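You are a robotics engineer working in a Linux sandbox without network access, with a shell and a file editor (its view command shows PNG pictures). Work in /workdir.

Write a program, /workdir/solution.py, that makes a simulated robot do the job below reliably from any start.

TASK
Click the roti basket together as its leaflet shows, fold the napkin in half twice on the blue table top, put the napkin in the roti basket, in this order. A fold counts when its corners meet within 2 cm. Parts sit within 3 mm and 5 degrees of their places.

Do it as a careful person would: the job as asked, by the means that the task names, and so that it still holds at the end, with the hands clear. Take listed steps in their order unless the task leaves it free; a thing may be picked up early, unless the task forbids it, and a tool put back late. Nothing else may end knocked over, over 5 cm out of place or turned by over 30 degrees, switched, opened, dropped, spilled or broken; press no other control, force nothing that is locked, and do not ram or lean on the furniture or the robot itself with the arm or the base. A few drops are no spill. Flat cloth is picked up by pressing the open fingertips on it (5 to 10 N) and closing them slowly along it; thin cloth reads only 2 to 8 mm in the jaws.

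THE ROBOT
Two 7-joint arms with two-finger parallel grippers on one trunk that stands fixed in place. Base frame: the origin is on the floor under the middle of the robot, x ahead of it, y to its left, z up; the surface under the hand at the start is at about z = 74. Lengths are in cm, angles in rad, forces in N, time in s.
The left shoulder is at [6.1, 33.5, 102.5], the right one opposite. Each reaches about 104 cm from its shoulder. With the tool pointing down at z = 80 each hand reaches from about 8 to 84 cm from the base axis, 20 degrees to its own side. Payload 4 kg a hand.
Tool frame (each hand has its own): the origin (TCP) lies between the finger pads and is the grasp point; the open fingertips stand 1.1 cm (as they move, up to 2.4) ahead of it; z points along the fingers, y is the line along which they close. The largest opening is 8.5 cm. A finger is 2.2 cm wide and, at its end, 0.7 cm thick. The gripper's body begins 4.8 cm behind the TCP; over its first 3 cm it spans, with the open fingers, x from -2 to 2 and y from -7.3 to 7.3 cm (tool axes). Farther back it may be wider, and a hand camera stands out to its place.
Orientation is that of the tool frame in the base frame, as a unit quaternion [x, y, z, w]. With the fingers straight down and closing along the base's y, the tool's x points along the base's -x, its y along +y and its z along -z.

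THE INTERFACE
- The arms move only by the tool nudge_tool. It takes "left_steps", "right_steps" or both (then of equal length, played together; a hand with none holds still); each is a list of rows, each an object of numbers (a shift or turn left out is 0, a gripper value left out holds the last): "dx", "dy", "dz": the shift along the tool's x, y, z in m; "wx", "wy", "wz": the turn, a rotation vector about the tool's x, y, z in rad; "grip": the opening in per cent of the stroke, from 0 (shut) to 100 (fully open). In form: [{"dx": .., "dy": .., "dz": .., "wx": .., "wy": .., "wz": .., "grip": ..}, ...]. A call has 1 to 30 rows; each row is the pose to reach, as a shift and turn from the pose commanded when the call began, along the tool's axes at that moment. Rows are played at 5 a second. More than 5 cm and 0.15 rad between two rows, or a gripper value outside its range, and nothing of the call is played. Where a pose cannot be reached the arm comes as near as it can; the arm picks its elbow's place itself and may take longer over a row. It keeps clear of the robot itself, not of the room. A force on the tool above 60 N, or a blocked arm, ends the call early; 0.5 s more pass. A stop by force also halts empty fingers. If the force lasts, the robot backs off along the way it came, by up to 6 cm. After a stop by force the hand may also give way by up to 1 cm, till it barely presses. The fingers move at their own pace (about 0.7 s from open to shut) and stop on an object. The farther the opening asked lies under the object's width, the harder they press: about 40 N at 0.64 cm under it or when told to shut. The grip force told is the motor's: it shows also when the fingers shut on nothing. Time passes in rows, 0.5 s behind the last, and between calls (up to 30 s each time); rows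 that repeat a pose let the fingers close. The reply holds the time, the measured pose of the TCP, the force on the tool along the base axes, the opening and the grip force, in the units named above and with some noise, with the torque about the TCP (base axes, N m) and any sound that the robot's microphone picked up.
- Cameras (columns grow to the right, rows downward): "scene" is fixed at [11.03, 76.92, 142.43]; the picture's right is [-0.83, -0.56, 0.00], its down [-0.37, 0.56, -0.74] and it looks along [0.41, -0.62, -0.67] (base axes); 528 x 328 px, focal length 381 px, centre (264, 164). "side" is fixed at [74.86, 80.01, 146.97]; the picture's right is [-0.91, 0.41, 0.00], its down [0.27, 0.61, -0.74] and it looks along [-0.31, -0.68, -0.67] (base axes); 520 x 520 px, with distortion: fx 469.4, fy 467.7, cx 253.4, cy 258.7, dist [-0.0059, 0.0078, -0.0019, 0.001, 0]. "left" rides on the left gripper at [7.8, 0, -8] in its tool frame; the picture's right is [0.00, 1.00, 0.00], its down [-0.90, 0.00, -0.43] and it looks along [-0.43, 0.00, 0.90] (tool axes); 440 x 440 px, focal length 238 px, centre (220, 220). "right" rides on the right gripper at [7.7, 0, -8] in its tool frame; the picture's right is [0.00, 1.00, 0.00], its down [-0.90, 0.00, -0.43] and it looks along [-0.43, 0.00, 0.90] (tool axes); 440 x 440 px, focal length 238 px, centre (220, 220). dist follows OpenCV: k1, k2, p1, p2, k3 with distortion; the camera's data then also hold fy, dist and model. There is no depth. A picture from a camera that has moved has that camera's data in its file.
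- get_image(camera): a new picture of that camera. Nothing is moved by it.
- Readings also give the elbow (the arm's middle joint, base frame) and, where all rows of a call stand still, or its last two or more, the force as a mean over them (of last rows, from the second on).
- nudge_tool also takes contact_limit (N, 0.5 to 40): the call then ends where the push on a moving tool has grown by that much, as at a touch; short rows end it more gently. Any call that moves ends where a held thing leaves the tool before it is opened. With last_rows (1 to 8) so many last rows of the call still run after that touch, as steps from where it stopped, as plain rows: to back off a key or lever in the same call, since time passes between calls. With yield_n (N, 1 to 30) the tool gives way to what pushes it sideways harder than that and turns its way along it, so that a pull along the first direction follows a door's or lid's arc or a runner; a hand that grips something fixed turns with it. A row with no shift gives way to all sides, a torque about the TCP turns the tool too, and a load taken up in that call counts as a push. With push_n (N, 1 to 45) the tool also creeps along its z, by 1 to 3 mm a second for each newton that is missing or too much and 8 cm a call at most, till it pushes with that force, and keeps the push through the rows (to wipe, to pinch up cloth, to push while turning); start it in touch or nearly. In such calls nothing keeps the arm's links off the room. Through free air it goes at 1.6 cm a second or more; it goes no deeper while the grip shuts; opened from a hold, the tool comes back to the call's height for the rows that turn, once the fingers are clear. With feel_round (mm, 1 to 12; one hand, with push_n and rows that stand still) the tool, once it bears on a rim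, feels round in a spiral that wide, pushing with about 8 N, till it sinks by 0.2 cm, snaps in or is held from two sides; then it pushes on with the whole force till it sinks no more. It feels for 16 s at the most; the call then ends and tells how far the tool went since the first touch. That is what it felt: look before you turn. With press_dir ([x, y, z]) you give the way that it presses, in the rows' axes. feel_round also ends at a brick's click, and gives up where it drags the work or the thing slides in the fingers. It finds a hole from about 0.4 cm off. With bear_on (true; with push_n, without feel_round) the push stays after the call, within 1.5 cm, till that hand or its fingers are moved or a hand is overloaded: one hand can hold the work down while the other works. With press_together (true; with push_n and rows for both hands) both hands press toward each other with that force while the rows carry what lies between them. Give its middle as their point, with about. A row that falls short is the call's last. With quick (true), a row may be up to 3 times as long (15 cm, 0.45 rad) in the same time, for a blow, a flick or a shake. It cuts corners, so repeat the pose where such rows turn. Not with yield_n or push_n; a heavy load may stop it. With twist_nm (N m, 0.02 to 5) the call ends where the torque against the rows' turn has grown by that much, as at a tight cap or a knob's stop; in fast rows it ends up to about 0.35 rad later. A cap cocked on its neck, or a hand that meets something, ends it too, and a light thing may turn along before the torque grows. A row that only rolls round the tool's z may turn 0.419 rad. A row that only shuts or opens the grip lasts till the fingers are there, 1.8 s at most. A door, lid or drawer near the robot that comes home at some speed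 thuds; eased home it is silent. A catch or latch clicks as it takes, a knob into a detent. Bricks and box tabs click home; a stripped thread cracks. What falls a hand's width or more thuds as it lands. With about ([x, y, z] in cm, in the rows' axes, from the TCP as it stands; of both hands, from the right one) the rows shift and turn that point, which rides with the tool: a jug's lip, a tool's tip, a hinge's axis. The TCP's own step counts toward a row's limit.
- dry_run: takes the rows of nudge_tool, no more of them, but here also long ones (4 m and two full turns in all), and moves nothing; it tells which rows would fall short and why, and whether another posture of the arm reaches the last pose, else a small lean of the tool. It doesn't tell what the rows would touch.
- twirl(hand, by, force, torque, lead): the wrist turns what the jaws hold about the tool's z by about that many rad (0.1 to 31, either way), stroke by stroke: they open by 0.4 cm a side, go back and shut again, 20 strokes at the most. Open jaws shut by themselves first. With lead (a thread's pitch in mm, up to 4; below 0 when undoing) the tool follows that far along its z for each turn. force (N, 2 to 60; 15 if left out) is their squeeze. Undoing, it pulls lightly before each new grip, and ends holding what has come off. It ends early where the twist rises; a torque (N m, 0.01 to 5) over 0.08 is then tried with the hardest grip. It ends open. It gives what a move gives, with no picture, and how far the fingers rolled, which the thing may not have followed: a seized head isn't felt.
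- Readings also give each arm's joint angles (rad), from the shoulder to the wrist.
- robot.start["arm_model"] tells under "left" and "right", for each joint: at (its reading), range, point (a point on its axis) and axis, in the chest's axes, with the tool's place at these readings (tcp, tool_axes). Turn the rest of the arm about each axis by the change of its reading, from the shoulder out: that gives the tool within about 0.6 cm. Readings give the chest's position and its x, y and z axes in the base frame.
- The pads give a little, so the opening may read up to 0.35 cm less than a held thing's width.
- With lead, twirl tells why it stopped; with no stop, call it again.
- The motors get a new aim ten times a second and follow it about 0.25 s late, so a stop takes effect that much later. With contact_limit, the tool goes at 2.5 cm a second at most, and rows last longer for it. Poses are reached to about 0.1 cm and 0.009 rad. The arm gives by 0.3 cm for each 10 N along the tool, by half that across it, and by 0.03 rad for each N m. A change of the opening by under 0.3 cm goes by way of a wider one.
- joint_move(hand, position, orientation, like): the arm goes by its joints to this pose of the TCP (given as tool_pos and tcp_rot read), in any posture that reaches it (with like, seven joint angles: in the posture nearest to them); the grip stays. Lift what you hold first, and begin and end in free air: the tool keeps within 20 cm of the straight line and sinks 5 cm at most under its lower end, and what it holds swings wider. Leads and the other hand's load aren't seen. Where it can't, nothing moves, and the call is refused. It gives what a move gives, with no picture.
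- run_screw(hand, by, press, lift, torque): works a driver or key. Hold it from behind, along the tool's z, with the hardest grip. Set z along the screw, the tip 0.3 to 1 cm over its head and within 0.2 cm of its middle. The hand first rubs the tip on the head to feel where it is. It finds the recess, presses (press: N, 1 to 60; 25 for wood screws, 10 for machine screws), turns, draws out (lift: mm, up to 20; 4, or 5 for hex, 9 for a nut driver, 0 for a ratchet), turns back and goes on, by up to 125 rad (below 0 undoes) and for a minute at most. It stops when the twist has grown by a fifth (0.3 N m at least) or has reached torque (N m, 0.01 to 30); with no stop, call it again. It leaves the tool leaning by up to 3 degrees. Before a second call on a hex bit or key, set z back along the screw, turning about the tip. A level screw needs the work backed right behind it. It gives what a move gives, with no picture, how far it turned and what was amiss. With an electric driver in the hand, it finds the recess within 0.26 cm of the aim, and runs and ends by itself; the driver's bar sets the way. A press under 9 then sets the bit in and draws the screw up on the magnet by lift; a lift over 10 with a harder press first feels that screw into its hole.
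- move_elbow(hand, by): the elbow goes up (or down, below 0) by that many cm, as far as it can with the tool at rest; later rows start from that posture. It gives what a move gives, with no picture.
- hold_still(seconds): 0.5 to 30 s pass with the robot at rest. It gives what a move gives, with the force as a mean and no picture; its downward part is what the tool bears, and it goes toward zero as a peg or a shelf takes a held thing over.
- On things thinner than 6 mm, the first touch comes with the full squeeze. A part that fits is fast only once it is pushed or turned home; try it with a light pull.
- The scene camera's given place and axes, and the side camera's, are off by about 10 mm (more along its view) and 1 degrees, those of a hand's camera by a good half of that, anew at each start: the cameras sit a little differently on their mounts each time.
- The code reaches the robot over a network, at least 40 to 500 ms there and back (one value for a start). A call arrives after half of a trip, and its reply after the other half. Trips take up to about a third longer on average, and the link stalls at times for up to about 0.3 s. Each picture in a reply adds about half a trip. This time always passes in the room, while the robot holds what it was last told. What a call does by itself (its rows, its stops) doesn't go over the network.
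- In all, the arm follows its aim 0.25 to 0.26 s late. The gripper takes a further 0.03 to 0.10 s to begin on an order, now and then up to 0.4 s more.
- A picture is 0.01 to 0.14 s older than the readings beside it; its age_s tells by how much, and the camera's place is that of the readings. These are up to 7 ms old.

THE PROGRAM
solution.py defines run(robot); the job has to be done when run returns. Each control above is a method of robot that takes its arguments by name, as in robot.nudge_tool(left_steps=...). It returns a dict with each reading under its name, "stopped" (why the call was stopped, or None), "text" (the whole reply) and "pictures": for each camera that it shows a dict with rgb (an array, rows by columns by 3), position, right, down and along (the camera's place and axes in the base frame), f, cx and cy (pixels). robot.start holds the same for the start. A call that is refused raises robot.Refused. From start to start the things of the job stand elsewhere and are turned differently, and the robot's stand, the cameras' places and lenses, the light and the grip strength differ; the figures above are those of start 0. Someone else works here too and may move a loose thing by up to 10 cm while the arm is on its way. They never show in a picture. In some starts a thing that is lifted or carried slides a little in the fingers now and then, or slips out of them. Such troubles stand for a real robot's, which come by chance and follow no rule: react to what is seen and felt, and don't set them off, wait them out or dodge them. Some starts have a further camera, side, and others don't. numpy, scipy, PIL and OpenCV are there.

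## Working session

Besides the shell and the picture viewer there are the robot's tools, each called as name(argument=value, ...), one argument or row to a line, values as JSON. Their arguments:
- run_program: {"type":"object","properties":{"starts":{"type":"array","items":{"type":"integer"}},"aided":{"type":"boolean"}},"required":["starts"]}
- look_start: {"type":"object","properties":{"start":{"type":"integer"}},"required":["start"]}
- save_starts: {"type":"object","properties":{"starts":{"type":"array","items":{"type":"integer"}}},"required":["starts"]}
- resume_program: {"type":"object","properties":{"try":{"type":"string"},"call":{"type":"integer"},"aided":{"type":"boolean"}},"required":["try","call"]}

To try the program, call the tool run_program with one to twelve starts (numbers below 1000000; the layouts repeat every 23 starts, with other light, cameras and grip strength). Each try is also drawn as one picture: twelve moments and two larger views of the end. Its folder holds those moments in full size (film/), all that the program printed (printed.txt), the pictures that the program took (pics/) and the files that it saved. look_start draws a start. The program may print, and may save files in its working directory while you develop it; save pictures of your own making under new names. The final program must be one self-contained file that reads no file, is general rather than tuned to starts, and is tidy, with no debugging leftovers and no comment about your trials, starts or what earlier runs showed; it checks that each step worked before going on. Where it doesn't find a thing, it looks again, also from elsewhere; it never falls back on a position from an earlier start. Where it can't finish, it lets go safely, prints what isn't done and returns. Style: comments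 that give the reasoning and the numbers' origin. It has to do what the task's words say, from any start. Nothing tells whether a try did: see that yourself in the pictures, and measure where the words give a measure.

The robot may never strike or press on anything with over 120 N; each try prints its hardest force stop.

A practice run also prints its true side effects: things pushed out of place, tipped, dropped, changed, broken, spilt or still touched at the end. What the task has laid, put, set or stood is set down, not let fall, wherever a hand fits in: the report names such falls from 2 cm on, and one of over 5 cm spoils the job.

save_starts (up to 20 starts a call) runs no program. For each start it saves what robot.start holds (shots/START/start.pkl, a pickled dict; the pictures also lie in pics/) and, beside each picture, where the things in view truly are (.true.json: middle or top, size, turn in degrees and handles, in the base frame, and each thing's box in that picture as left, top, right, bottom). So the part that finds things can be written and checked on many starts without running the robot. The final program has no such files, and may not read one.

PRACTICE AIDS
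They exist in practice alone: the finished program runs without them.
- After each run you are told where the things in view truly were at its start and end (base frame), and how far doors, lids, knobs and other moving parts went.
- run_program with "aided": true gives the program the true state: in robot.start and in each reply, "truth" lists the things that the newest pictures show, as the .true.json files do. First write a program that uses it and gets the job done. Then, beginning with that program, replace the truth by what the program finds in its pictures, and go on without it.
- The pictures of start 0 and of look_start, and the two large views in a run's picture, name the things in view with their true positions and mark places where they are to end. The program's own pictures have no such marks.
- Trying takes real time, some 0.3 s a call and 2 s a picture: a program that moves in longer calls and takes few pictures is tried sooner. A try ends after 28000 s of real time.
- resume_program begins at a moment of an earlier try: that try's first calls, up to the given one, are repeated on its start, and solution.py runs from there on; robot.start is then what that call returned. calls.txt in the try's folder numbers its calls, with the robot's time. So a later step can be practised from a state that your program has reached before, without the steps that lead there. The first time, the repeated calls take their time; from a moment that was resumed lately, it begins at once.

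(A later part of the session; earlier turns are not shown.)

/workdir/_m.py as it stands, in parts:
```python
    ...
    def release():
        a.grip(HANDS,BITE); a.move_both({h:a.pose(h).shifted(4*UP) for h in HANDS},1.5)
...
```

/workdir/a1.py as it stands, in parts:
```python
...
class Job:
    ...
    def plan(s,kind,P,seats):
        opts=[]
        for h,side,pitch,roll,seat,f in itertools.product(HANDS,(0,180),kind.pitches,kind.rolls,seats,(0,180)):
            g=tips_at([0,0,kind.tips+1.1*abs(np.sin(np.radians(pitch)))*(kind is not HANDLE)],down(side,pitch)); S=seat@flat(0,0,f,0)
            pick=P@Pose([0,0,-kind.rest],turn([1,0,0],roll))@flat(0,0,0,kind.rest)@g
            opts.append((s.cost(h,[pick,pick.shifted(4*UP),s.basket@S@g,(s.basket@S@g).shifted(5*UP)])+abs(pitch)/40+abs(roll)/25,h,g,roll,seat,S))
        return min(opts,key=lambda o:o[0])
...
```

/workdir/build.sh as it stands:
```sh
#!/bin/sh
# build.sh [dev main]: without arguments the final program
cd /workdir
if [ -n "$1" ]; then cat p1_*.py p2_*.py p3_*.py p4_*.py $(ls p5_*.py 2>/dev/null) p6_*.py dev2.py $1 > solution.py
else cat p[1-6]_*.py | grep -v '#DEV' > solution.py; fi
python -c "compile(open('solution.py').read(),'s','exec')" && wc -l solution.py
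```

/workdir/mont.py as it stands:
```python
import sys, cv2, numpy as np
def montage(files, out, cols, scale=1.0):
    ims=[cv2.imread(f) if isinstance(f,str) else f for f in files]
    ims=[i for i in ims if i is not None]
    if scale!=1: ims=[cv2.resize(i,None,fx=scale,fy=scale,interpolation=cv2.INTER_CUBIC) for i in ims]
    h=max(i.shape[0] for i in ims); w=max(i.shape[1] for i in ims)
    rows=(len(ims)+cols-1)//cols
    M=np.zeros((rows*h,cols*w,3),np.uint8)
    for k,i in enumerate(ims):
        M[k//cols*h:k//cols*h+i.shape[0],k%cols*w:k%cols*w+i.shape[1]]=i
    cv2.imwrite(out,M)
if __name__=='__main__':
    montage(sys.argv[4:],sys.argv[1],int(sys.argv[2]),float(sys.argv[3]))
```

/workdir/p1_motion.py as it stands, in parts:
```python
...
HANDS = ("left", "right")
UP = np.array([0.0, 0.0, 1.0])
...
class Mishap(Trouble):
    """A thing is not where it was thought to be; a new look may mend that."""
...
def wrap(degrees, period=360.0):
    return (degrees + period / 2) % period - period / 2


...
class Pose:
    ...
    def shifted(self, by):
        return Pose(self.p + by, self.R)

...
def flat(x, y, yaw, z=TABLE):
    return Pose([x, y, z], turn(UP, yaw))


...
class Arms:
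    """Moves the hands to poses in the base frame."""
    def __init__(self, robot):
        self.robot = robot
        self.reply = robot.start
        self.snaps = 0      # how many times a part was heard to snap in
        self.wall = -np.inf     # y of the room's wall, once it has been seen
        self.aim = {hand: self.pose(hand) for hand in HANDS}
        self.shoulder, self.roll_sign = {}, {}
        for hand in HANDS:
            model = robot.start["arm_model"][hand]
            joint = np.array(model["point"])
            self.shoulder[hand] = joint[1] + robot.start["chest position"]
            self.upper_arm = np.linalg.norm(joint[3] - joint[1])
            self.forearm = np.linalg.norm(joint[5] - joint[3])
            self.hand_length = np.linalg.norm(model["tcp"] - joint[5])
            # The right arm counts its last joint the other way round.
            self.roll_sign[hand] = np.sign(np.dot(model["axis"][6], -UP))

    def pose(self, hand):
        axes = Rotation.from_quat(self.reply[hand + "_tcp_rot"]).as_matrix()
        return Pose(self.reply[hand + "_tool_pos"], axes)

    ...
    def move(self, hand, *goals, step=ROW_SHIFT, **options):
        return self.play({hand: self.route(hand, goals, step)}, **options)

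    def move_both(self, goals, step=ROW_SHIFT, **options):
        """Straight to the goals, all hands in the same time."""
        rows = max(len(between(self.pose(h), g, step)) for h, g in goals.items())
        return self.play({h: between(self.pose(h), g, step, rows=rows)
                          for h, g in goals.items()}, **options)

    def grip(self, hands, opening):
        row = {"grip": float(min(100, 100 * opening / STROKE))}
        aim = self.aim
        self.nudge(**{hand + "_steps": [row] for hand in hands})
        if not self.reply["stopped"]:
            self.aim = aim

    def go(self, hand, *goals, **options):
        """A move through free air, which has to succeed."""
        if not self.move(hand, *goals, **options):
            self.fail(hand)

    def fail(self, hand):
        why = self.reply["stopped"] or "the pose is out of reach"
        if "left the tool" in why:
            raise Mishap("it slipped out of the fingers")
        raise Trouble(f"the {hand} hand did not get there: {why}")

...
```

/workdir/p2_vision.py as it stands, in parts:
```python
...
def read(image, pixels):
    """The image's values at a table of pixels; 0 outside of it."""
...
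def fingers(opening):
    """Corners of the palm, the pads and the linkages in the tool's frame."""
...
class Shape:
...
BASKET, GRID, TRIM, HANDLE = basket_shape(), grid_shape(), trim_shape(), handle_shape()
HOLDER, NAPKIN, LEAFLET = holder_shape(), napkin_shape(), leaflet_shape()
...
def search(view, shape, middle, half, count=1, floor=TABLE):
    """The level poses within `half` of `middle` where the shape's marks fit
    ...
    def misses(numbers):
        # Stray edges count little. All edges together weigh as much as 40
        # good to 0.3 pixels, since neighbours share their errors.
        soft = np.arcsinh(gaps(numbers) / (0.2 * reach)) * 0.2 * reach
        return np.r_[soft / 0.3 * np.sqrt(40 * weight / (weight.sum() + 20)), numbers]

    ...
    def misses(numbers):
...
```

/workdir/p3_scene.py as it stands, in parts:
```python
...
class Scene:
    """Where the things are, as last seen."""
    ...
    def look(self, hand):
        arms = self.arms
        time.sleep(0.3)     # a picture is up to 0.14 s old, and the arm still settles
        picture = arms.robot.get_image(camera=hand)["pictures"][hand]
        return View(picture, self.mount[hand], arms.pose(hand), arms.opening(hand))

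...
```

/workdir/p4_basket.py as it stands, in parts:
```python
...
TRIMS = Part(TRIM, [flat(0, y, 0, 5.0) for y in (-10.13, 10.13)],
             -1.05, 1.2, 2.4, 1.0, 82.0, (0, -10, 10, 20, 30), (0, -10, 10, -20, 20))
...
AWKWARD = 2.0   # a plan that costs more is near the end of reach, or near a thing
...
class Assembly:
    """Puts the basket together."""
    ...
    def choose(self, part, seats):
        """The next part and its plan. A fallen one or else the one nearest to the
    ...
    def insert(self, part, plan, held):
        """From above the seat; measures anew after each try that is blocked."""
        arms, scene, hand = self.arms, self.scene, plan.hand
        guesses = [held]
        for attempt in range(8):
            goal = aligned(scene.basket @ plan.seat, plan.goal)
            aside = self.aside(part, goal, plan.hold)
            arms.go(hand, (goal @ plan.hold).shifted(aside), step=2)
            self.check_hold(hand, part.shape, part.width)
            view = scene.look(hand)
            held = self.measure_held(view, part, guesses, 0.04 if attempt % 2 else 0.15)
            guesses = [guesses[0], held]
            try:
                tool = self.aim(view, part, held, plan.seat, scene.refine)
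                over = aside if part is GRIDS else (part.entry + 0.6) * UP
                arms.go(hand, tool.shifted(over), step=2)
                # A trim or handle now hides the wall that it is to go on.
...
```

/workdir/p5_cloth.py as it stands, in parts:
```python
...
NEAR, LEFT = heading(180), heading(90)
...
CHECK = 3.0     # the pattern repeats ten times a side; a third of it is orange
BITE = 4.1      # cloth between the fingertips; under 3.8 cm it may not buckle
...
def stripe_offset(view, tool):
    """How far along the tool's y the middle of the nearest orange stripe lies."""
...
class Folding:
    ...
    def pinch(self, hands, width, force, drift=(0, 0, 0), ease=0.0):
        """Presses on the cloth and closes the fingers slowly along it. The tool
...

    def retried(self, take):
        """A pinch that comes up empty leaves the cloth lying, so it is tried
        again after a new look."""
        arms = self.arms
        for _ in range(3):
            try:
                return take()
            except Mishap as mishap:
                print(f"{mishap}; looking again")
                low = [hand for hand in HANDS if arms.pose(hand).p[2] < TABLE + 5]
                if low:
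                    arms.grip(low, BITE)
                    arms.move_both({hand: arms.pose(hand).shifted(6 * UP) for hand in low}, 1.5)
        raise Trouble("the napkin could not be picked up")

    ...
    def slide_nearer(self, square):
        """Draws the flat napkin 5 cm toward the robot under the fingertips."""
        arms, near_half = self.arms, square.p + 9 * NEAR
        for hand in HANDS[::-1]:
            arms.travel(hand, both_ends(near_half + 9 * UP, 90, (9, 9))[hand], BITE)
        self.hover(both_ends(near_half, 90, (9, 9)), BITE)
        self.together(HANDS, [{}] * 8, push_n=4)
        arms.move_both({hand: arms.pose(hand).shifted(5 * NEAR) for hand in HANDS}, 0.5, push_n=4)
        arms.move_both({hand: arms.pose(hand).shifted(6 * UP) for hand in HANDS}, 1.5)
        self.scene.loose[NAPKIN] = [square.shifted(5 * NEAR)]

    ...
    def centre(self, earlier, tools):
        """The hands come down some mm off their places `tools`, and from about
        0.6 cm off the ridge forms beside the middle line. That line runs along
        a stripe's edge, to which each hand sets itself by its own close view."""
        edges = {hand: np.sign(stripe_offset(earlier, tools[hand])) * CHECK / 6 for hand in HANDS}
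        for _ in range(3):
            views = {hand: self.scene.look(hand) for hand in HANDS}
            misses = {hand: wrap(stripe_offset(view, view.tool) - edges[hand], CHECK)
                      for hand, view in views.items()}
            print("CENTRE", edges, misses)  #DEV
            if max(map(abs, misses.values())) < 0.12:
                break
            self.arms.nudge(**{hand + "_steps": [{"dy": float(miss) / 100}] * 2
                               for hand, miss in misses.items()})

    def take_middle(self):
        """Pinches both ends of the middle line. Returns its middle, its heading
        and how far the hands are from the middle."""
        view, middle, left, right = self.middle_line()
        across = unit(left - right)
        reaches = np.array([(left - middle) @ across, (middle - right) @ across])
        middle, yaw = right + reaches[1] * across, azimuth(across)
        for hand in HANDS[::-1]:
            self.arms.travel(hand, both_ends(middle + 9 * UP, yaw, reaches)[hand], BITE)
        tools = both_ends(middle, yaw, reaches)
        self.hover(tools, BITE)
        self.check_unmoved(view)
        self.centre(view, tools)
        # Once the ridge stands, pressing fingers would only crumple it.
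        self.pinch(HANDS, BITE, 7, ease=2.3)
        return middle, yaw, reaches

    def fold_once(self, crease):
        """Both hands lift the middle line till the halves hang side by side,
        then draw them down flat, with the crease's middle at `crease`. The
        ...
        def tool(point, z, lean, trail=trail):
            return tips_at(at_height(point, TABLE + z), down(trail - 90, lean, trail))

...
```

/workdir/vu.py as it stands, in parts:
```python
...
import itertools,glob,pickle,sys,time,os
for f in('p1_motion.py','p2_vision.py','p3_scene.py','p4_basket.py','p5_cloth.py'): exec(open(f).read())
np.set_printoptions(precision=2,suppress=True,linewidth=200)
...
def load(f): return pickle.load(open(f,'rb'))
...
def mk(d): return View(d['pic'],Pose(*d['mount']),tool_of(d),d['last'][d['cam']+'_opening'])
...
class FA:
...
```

View /workdir/m.png

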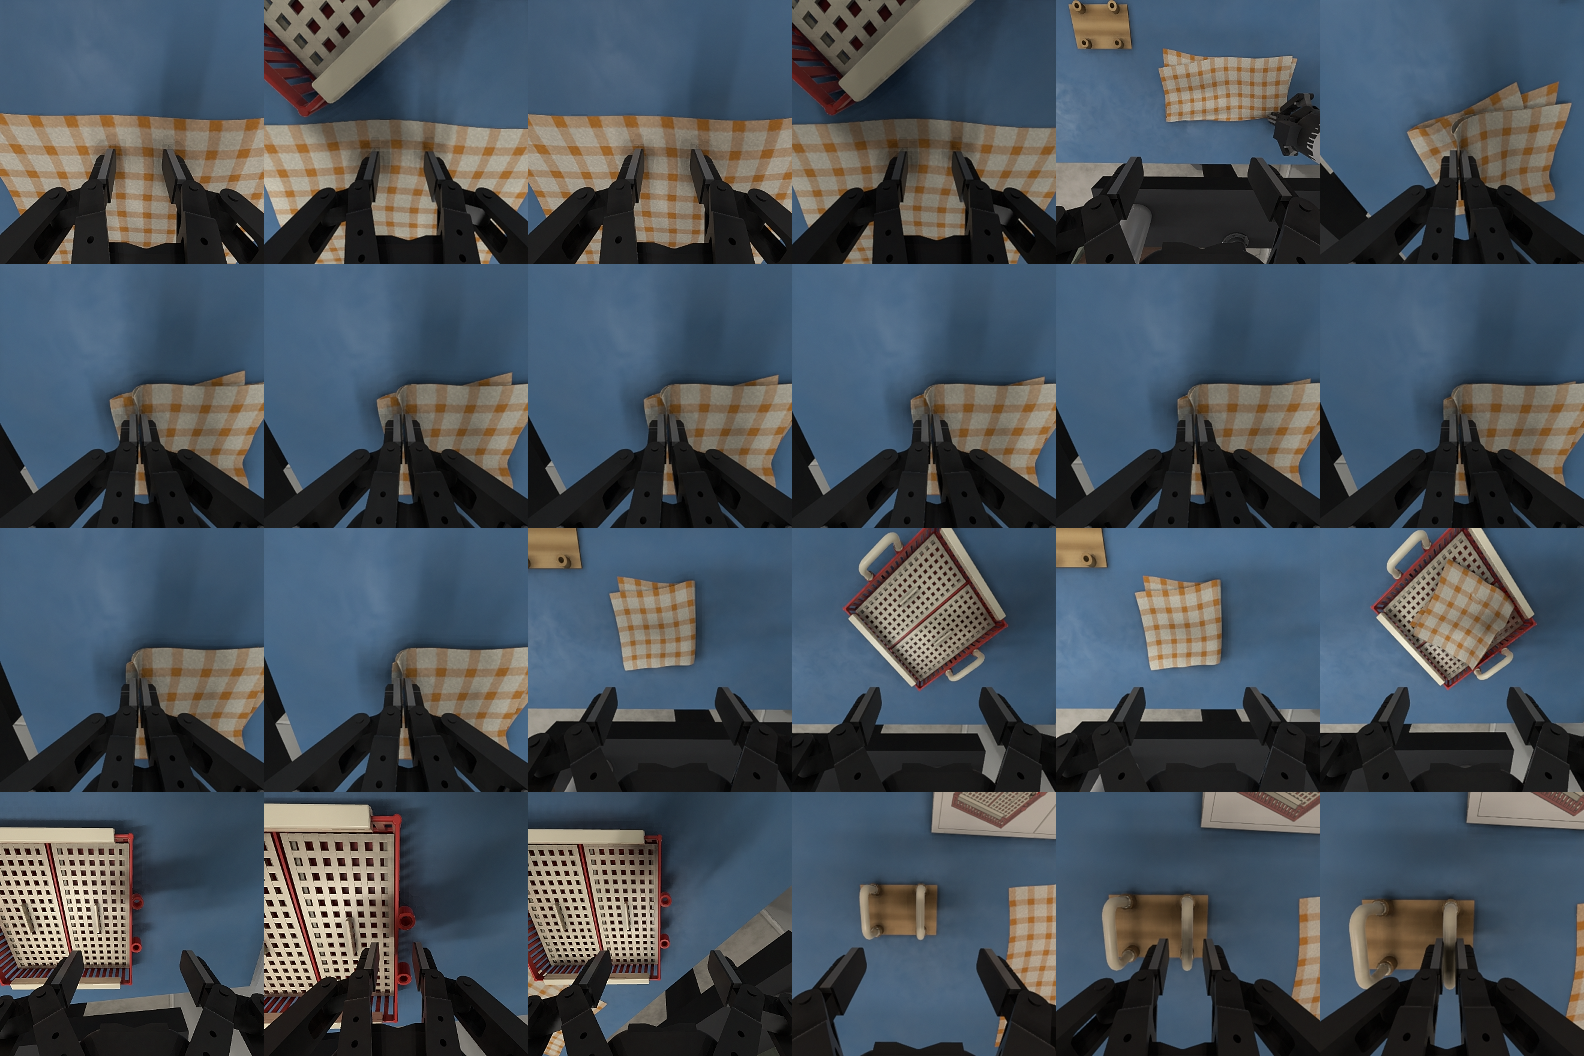

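```bash
cd /workdir; python - <<'E'
import glob,cv2,json,numpy as np
from mont import montage
ims=[]
for s in (662,663,664,665,666,667,668,670,671,673):
    L=sorted(glob.glob(f'runs/072_start{s}/pics/*_left.png'))
    a=cv2.imread(L[-2])[160:330,135:305]; b=cv2.imread(L[-1])[50:220,20:420]; j=json.load(open(L[-2][:-4]+'.json'))
    b=cv2.resize(b,None,fx=.8,fy=.8); b=np.vstack([b,np.zeros((170-b.shape[0],b.shape[1],3),np.uint8)])
    cv2.putText(a,str(s),(2,14),0,.5,(255,255,255)); ims.append(np.hstack([a,b])); print(s,np.round(j['position'],1),len(L))
montage(ims,'m.png',3)
F=sorted(glob.glob('runs/072_start672/film/*.png')); print(F[-4:]); montage(F[-4:],'m2.png',2,0.8)
E
grep -n "def park" -A22 p3_scene.py; sed -n 1,94p p4_basket.py
```

```text
662 [47.1 11.3 85.4] 15
663 [57.2 11.1 85.3] 19
664 [47.  21.2 85.2] 26
665 [47.  11.1 85. ] 14
666 [56.9 15.9 85.4] 39
667 [56.5 16.2 85.1] 18
668 [58.   5.5 85.2] 15
670 [61.6 26.2 85.4] 27
671 [52.1 11.2 85.3] 14
673 [66.3 24.5 85.2] 27
['runs/072_start672/film/08_262s.png', 'runs/072_start672/film/09_326s.png', 'runs/072_start672/film/10_382s.png', 'runs/072_start672/film/11_455s.png']
67:    def park(self, hand):
68-        """Clear of the other hand's work and of the room's wall, which is just
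69-        past the table's right end. The wrist stays well ahead: with the upper
70-        arm upright, the shoulder can flip over."""
71-        rest = Pose([42, 54, 105], down(30))
72-        if hand == "right":
73-            rest = Pose([28, max(self.right_end + 17, -52), 107], down(0, -25))
74-        if np.linalg.norm(self.arms.pose(hand).p - rest.p) > 2:
75-            self.arms.travel(hand, rest, grip=STROKE)
76-
77-    def clear_way_for(self, hand):
78-        self.park(HANDS[1 - HANDS.index(hand)])
79-
80-    def look_down(self, hand, point, height, alone=True):
81-        """A view from straight above the point, which shows well over the fingers;
82-        or from farther ahead or back, if the arm needs that. The other hand is
83-        parked first if this one is to be `alone`."""
84-        x, y = point[0], max(point[1], self.right_end + 14)
85-        options = []
86-        for ahead in (0, 5, -5, 10, -10, 15):
87-            axes = down(0, 8 - np.degrees(np.arctan2(ahead, height)))
88-            options.append(Pose([x + ahead, y, TABLE + height] - axes @ CAMERA, axes))
89-        goal = min(options, key=lambda pose: max(0.8, self.arms.strain(hand, pose)))


# ------------------------------------------------------------------ assembly

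# How a part is handled; lengths are measured in pictures and by touch.
# seats: its places in the basket's frame.
# tips: where the fingertips hold it, over its origin.
# width: what the opening then reads; gape: the opening on the way to it.
# entry: how far over its seat it first can touch the basket.
# carry: the height at which it passes over all that is on the table by then.
# pitches, rolls: leans of the tool along and across it that still hold it well.
Part = namedtuple("Part", "shape seats tips width gape entry carry pitches rolls")

# In the leaflet's order. A grid is held by its fin and only laid in; trims
# and handles snap in.
GRIDS = Part(GRID, [flat(x, 0, 90, 1.2) for x in (-5.05, 5.05)],
             0.2, 0.4, 2.4, 4.1, 81.8, (0, -12, 12), (0,))
TRIMS = Part(TRIM, [flat(0, y, 0, 5.0) for y in (-10.13, 10.13)],
             -1.05, 1.2, 2.4, 1.0, 82.0, (0, -10, 10, 20, 30), (0, -10, 10, -20, 20))
HANDLES = Part(HANDLE, [flat(x, 0, 90, 8.1) for x in (-10.9, 10.9)],
               -1.1, 1.0, 2.8, 1.4, 88.5, (0, -15, 15, -25, 25, -35, 35),
               (0, -15, 15, -25, 25, -35, 35))
# A handle that has fallen on its side is taken across both legs.
LYING_HANDLES = Part(LYING, [], -0.5, 7.35, STROKE, 0, 85.0, (0, -15, 15, -30, 30), (0,))
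# Its usual frame in that of the lying one; its collars lift the legs by 3 degrees.
RIGHTED = Pose([-2.15, 0, -0.1], turn([0, 1, 0], -3) @ [[0, 0, -1], [-1, 0, 0], [0, 1, 0]])

# take, hold: the tool in the part's frame as it comes to it and as it holds it.
# goal: the part's pose in the base frame; seat: None for a stop on the table.
Plan = namedtuple("Plan", "cost hand take hold goal seat")
AWKWARD = 2.0   # a plan that costs more is near the end of reach, or near a thing


def grasps(part):
    """The ways to hold a part, as (cost, take, hold)."""
    for side, pitch, roll in itertools.product((0, 180), part.pitches, part.rolls):
        # A camera that hangs low looks along the part and misses a slide.
        cost = (abs(pitch) + abs(roll)) / 40 + max(0, -pitch - 15) / 25
        rolled = turn([1, 0, 0], roll)
        if part is HANDLES:
            hold = Pose([0, 0, 0], rolled @ down(side, pitch)).backed(TIP + part.tips)
            yield cost, hold, hold
            continue
        # A leaning finger's corner is lower than the middle of its tip.
        tips = (part.tips + 1.1 * abs(np.sin(np.radians(pitch)))) * UP
        if part is LYING_HANDLES:
            tips[0] = -0.5  # clear of the collars
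        hold = Pose(tips, down(side, pitch)).backed(tip_ahead(part.width))
        # Rolled fingers tip a trim over its lower edge as they close.
        foot = flat(0, 0, 0, -part.shape.rest)
        take = foot @ Pose([0, 0, 0], rolled) @ foot.inverse() @ hold
        yield cost, take if roll else hold, hold


def hands_over(plan):
    """Whether a lying handle is held so that the right hand can get at its bar."""
    return plan.hand == "left" and np.allclose(plan.hold.R, down(0))


class Assembly:
    """Puts the basket together."""

    def __init__(self, scene):
        self.scene, self.arms = scene, scene.arms
        self.tried_holder = False

    # Planning

    def effort(self, hand, poses, points=None, skip=()):
        """The cost of having the hand at these poses; `points` on the tool
        have to be clear of the things at the first."""
        strain = max(self.arms.strain(hand, pose) for pose in poses)
        across = poses[0].p[1] * (1 if hand == "right" else -1)
        cost = strain ** 2 + 20 * max(0, strain - 0.85) + max(0, across - 15) / 50
        if points is not None and cost < 6 * AWKWARD:
            cost += 5 * max(0, 0.7 - self.scene.room(poses[0], points, skip))
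        return cost

    def swing(self, hand, hold, start, goal, step=3.5):
        """Tool poses that carry a thing level from start to goal. Of the two
        ways round it takes the one that is easier on the wrist."""
        short, ways = wrap(goal.yaw - start.yaw), []
        for angle in (short, short - np.copysign(360, short)):
            count = int(max(distance(start, goal) / step, abs(angle) / (2 * step))) + 1
            poses = [Pose(start.p + f * (goal.p - start.p), turn(UP, f * angle) @ start.R) @ hold
                     for f in np.arange(1, count + 1) / count]
            ways.append((self.effort(hand, poses) + abs(angle) / 600, poses))
        return min(ways, key=lambda way: way[0])

    def lift(self, part, pose):
        """The shifts that take a part up from the table. A grid that may have
        the napkin's edge on it is drawn out from under it first."""
        napkin, out = self.scene.loose[NAPKIN][0], np.zeros(3)
        on_table = pose.p[2] < TABLE + GRID.rest + 0.1 and not isinstance(pose, Rough)
```

View /workdir/m.png

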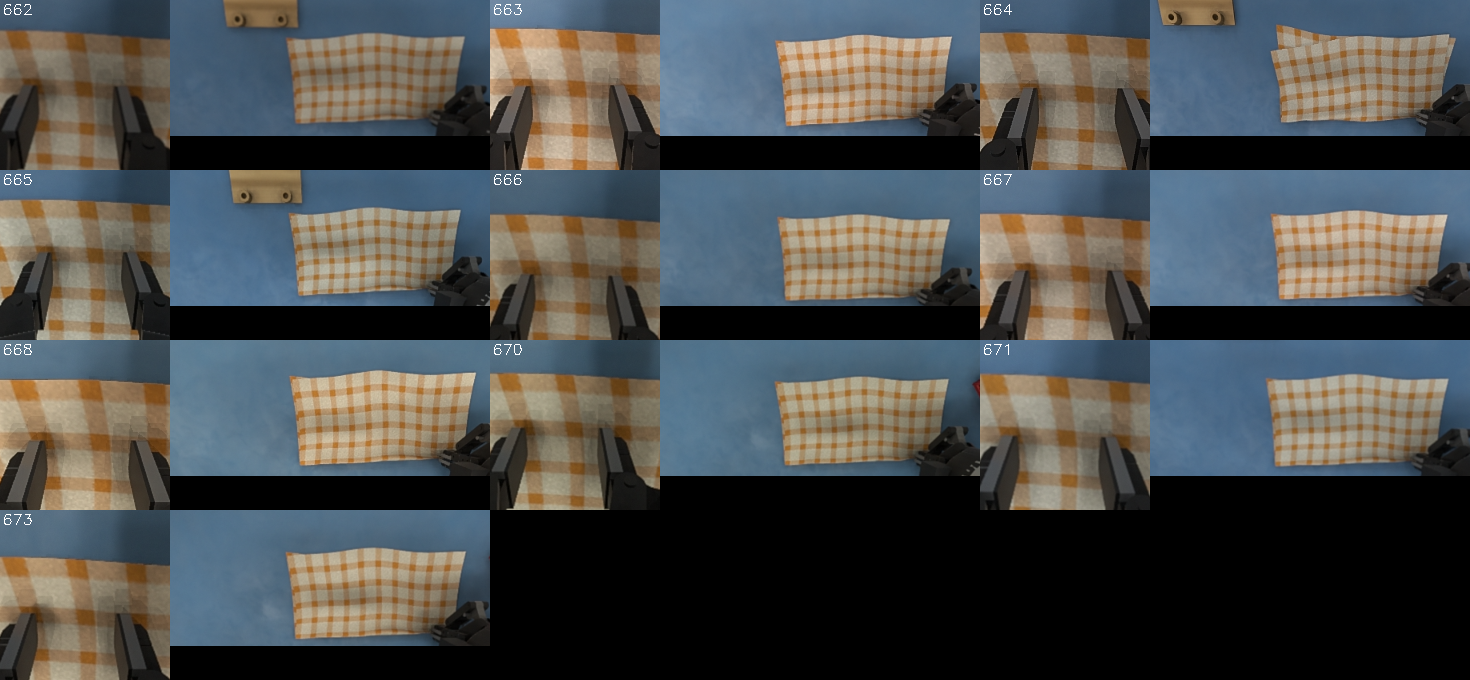

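View /workdir/m2.png

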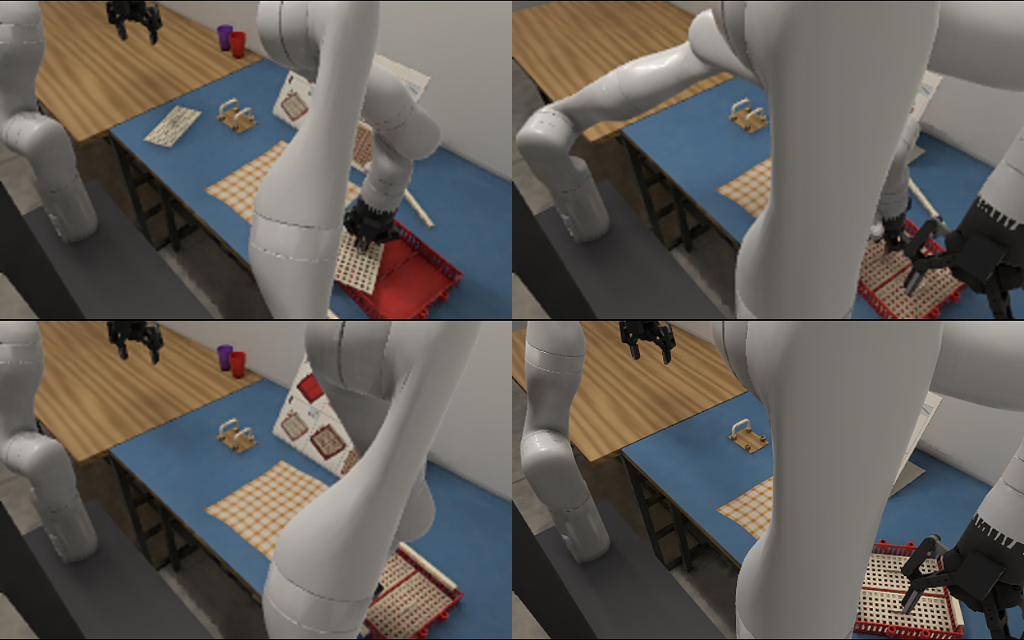

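```bash
cd /workdir; python - <<'E'
def rep(s,a,b):
    assert s.count(a)==1,a; return s.replace(a,b)
s=open('p4_basket.py').read()
s=rep(s,'''        yield cost, take if roll else hold, hold
''','''        yield cost, take if roll else hold, hold
        # A trim that lies too far out is fetched nearer by its end, as a last resort.
        for along in (-8, 8) if part is TRIMS else ():
            yield cost + 2.5 * AWKWARD, take.shifted([along, 0, 0]), hold.shifted([along, 0, 0])
''')
s=rep(s,'''            arms.go(hand, (goal @ plan.hold).shifted(aside), step=2)
            self.check_hold''','''            # This pose is only for a look, so the arm may fall short of it.
            arms.move(hand, (goal @ plan.hold).shifted(aside), step=2)
            if arms.reply["stopped"]:
                arms.fail(hand)
            self.check_hold''')
open('p4_basket.py','w').write(s)
s=open('p5_cloth.py').read()
s=rep(s,'''        self.scene, self.arms = scene, scene.arms

    def together''','''        self.scene, self.arms = scene, scene.arms
        self.smoothed = False

    def together''')
s=rep(s,'''        """Draws the flat napkin 5 cm toward the robot under the fingertips."""''','''        """Draws the flat napkin 6 cm toward the robot under the fingertips, which
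        also pulls pleats out of it."""''')
s=s.replace('90, (9, 9))','90, (11, 11))').replace('shifted(5 * NEAR)','shifted(6 * NEAR)')
s=rep(s,'''        a stripe's edge, to which each hand sets itself by its own close view."""''','''        a stripe's edge, to which each hand sets itself by its own close view.
        Returns the stripe's offset from each hand."""''')
s=rep(s,'''                               for hand, miss in misses.items()})
''','''                               for hand, miss in misses.items()})
        return edges

    def check_ridge(self, edges):
        """An even pinch draws each half in by 1.8 cm. Where a second wave has
        formed, its half comes in by 2.8 cm or more and the fold would be askew.
        The stripes tell this from 6 to 9 cm beside the fingers."""
        errors = []
        for hand in HANDS:
            view = self.scene.look(hand)
            for side in (-1, 1):
                offset = 7.5 * side + stripe_offset(view, view.tool @ flat(0, 7.5 * side, 0, 0))
                errors.append(wrap(side * (edges[hand] - offset) - 1.8, CHECK))
        print("RIDGE", np.round(errors, 2))  #DEV
        # The table leaves room for one pull only.
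        if max(map(abs, errors)) > 0.8 and not self.smoothed:
            self.smoothed = True
            self.release(HANDS)
            self.slide_nearer(self.scene.loose[NAPKIN][0])
            raise Mishap("the napkin was pinched unevenly")
''')
s=rep(s,'''        self.centre(view, tools)
''','''        edges = self.centre(view, tools)
''')
s=rep(s,'''        self.pinch(HANDS, BITE, 7, ease=2.3)
''','''        self.pinch(HANDS, BITE, 7, ease=2.3)
        self.check_ridge(edges)
''')
s=rep(s,'''    def retried(self, take):''','''    def release(self, hands):
        arms = self.arms
        arms.grip(hands, BITE)
        arms.move_both({hand: arms.pose(hand).shifted(6 * UP) for hand in hands}, 1.5)

    def retried(self, take):''')
s=rep(s,'''                    arms.grip(low, BITE)
                    arms.move_both({hand: arms.pose(hand).shifted(6 * UP) for hand in low}, 1.5)
''','''                    self.release(low)
''')
open('p5_cloth.py','w').write(s)
E
cat > ph5.py <<'E'
exec(open('vu.py').read())
import re
cv2.setNumThreads(1)
def errs(v,edge): return [wrap(s*(edge-(7.5*s+stripe_offset(v,v.tool@flat(0,7.5*s,0,0))))-1.8,3) for s in(-1,1)]
def job(d):
    R=[]
    for line in open(d+'/log.txt'):
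        if not line.startswith('PIN'): continue
        n=int(line.split()[1]); tr=re.search(r'\| L (\S+) (\S+) R (\S+) (\S+) top',line).groups(); e=[]
        for h in 'lr':
            a=mk(load(glob.glob(d+f'/*_pre{n}_{h}.pkl')[0])); b=mk(load(glob.glob(d+f'/*_post{n}_{h}.pkl')[0])); e+=errs(b,stripe_offset(a,a.tool))
        R.append((d[9:],n,np.array(e),tr))
        if n>=3: break
    return R
from multiprocessing import Pool
with Pool(4) as p: R=sum(p.map(job,sorted(glob.glob('runs/058_start*'))),[])
for r in R:
    if r[1]==0 or abs(r[2]).max()>0.5: print(*r)
G=np.array([r[2] for r in R if r[0] not in('start8','start2')]); print(len(G),G.mean(0),G.std(0),abs(G).max(0))
for d,n in(('070_start627',1),('071_start8',1)):
    print(d,[np.round(errs(mk(load(glob.glob(f'runs/{d}/*post_{h}.pkl')[0])),e),2) for h,e in(('l',.7),('r',-.5))])
# far trim
st=load('shots/2/start.pkl'); P=FA(); P.start=st; a=Arms(P); s=Scene(a); s.near_edge,s.right_end=34.5,-68.5; a.wall=-68.5
s.loose[BASKET]=[flat(56,-33.5,85,74+BASKET.rest)]; s.loose[NAPKIN]=[flat(55.8,2.3,2,74.1)]; s.loose[HOLDER]=[flat(68,30.3,0)]
A=Assembly(s)
for x,y,yaw in((95.4,-36.7,-179),(85.8,-35.1,-177),(92,-36,53),(90,-36,75),(81.1,-35.7,75),(83.6,-35.8,53),(82.1,-18.1,-76)):
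    s.loose[TRIM]=[flat(x,y,yaw,74+TRIM.rest)]; t=time.process_time(); pose,p=A.choose(TRIMS,TRIMS.seats[:1])
    print(x,yaw,p.hand,round(p.cost,1),'hold',p.hold.p.round(1),'z',(pose@p.take).R[:,2].round(2),'goal',p.goal.p.round(1),round(p.goal.yaw),'seat' if p.seat else 'stop',round(time.process_time()-t,1))
E
OMP_NUM_THREADS=1 timeout 150 python ph5.py; grep -n "^TRIM =" -A4 p2_vision.py
```

```text
start0 0 [-0.16  0.17 -0.35  0.14] ('1.8', '1.9', '2.1', '1.4')
start0 3 [-0.45  0.61 -0.06 -0.22] ('1.1', '2.2', '1.6', '1.6')
start11 0 [-0.18  0.13 -0.35  0.18] ('1.7', '2.0', '1.9', '1.6')
start12 0 [ 0.02  0.07 -0.36 -0.24] ('2.1', '1.9', '1.6', '1.6')
start12 1 [ 0.04 -0.   -0.56  0.18] ('1.5', '1.6', '1.8', '1.4')
start14 0 [-0.04  0.13  0.11 -0.19] ('2.0', '1.9', '1.8', '2.1')
start15 0 [-0.3   0.24 -0.22 -0.01] ('1.5', '2.1', '1.9', '1.6')
start15 1 [-0.37  0.19 -0.12 -0.5 ] ('1.3', '1.8', '1.2', '1.7')
start15 2 [-0.43  0.56 -0.24  0.16] ('1.3', '2.2', '2.2', '1.3')
start15 3 [-0.36  0.21 -0.6  -0.07] ('1.3', '2.0', '1.5', '1.2')
start16 0 [-0.45  0.41 -0.34 -0.36] ('1.6', '2.1', '1.5', '1.5')
start16 3 [-0.08  0.2  -0.52 -0.26] ('1.7', '1.8', '1.5', '1.2')
start19 0 [-0.02  0.25 -0.35  0.03] ('1.8', '2.1', '1.9', '1.6')
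start19 1 [-0.    0.16 -0.57 -0.21] ('1.7', '2.1', '1.5', '1.2')
start19 3 [-0.    0.28 -0.68  0.3 ] ('1.7', '1.9', '2.0', '1.2')
start2 0 [-0.17 -0.92 -0.1  -0.1 ] ('2.4', '0.9', '1.6', '2.0')
start2 2 [-1.01  0.39 -0.27  0.2 ] ('1.2', '-0.1', '1.9', '1.7')
start2 3 [-0.61  0.12 -0.25  0.2 ] ('1.5', '0.2', '1.9', '1.6')
start4 0 [-0.16  0.21 -0.58  0.02] ('1.7', '2.0', '1.8', '1.4')
start4 3 [ 0.1   0.07  0.1  -0.61] ('1.9', '1.7', '1.2', '1.6')
start5 0 [-0.6   0.49 -0.13 -0.25] ('1.4', '2.3', '1.7', '1.8')
start7 0 [-0.09  0.32 -0.37 -0.33] ('2.0', '2.0', '1.6', '1.4')
start8 0 [-0.31  1.41 -0.18 -0.3 ] ('1.7', '3.8', '1.6', '1.8')
start8 1 [ 0.15 -0.09  0.14 -0.53] ('2.0', '0.1', '1.1', '2.0')
start8 2 [-1.22 -0.61 -0.38 -0.35] ('3.6', '4.2', '1.2', '1.5')
start8 3 [-0.63  1.49 -0.38  0.19] ('2.9', '2.5', '0.9', '1.5')
40 [-0.16  0.22 -0.28 -0.09] [0.18 0.16 0.18 0.2 ] [0.6  0.61 0.68 0.61]
070_start627 [array([0.03, 0.  ]), array([0.88, 0.07])]
071_start8 [array([0.36, 0.74]), array([-0.39, -0.1 ])]
95.4 -179 right 6.5 hold [ 9.2 -0.   1.6] z [ 0.5   0.01 -0.87] goal [ 70.5 -48.   75.3] -150 stop 0.7
85.8 -177 right 0.9 hold [ 1.2 -0.   1.6] z [ 0.5   0.03 -0.87] goal [ 66.1 -34.4  79. ] -95 seat 0.0
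92 53 right 2.3 hold [-1.2 -0.   1.6] z [ 0.54  0.22 -0.81] goal [ 70.5 -46.   75.3] 60 stop 0.8
90 75 right 7.8 hold [-0.8 -0.   1.6] z [ 0.4   0.25 -0.88] goal [ 70.5 -48.   75.3] 30 stop 0.8
81.1 75 right 0.7 hold [-0.  -0.   1.4] z [ 0.33 -0.09 -0.94] goal [ 70.5 -40.   75.3] 90 stop 0.8
83.6 53 right 1.3 hold [-1.2 -0.   1.6] z [ 0.3   0.4  -0.87] goal [ 66.1 -34.4  79. ] 85 seat 0.0
82.1 -76 right 1.1 hold [-0.  -0.   1.4] z [ 0.33  0.08 -0.94] goal [ 72.5 -24.   75.3] -90 stop 0.8
```

```bash
cd /workdir; sed -i 's/max(map(abs, errors)) > 0.8 and/max(map(abs, errors)) > 0.75 and/; s/its half comes in by 2.8 cm or more/its half comes in by 2.6 cm or more/' p5_cloth.py; python - <<'E'
exec(open('vu.py').read()); print(TRIM.half)
E
sh build.sh; grep -c DEV solution.py; awk 'length>100' solution.py; cp solution.py bak7/final_073.py
```

```text
(8.5, 0.6)
2147 solution.py
0
```

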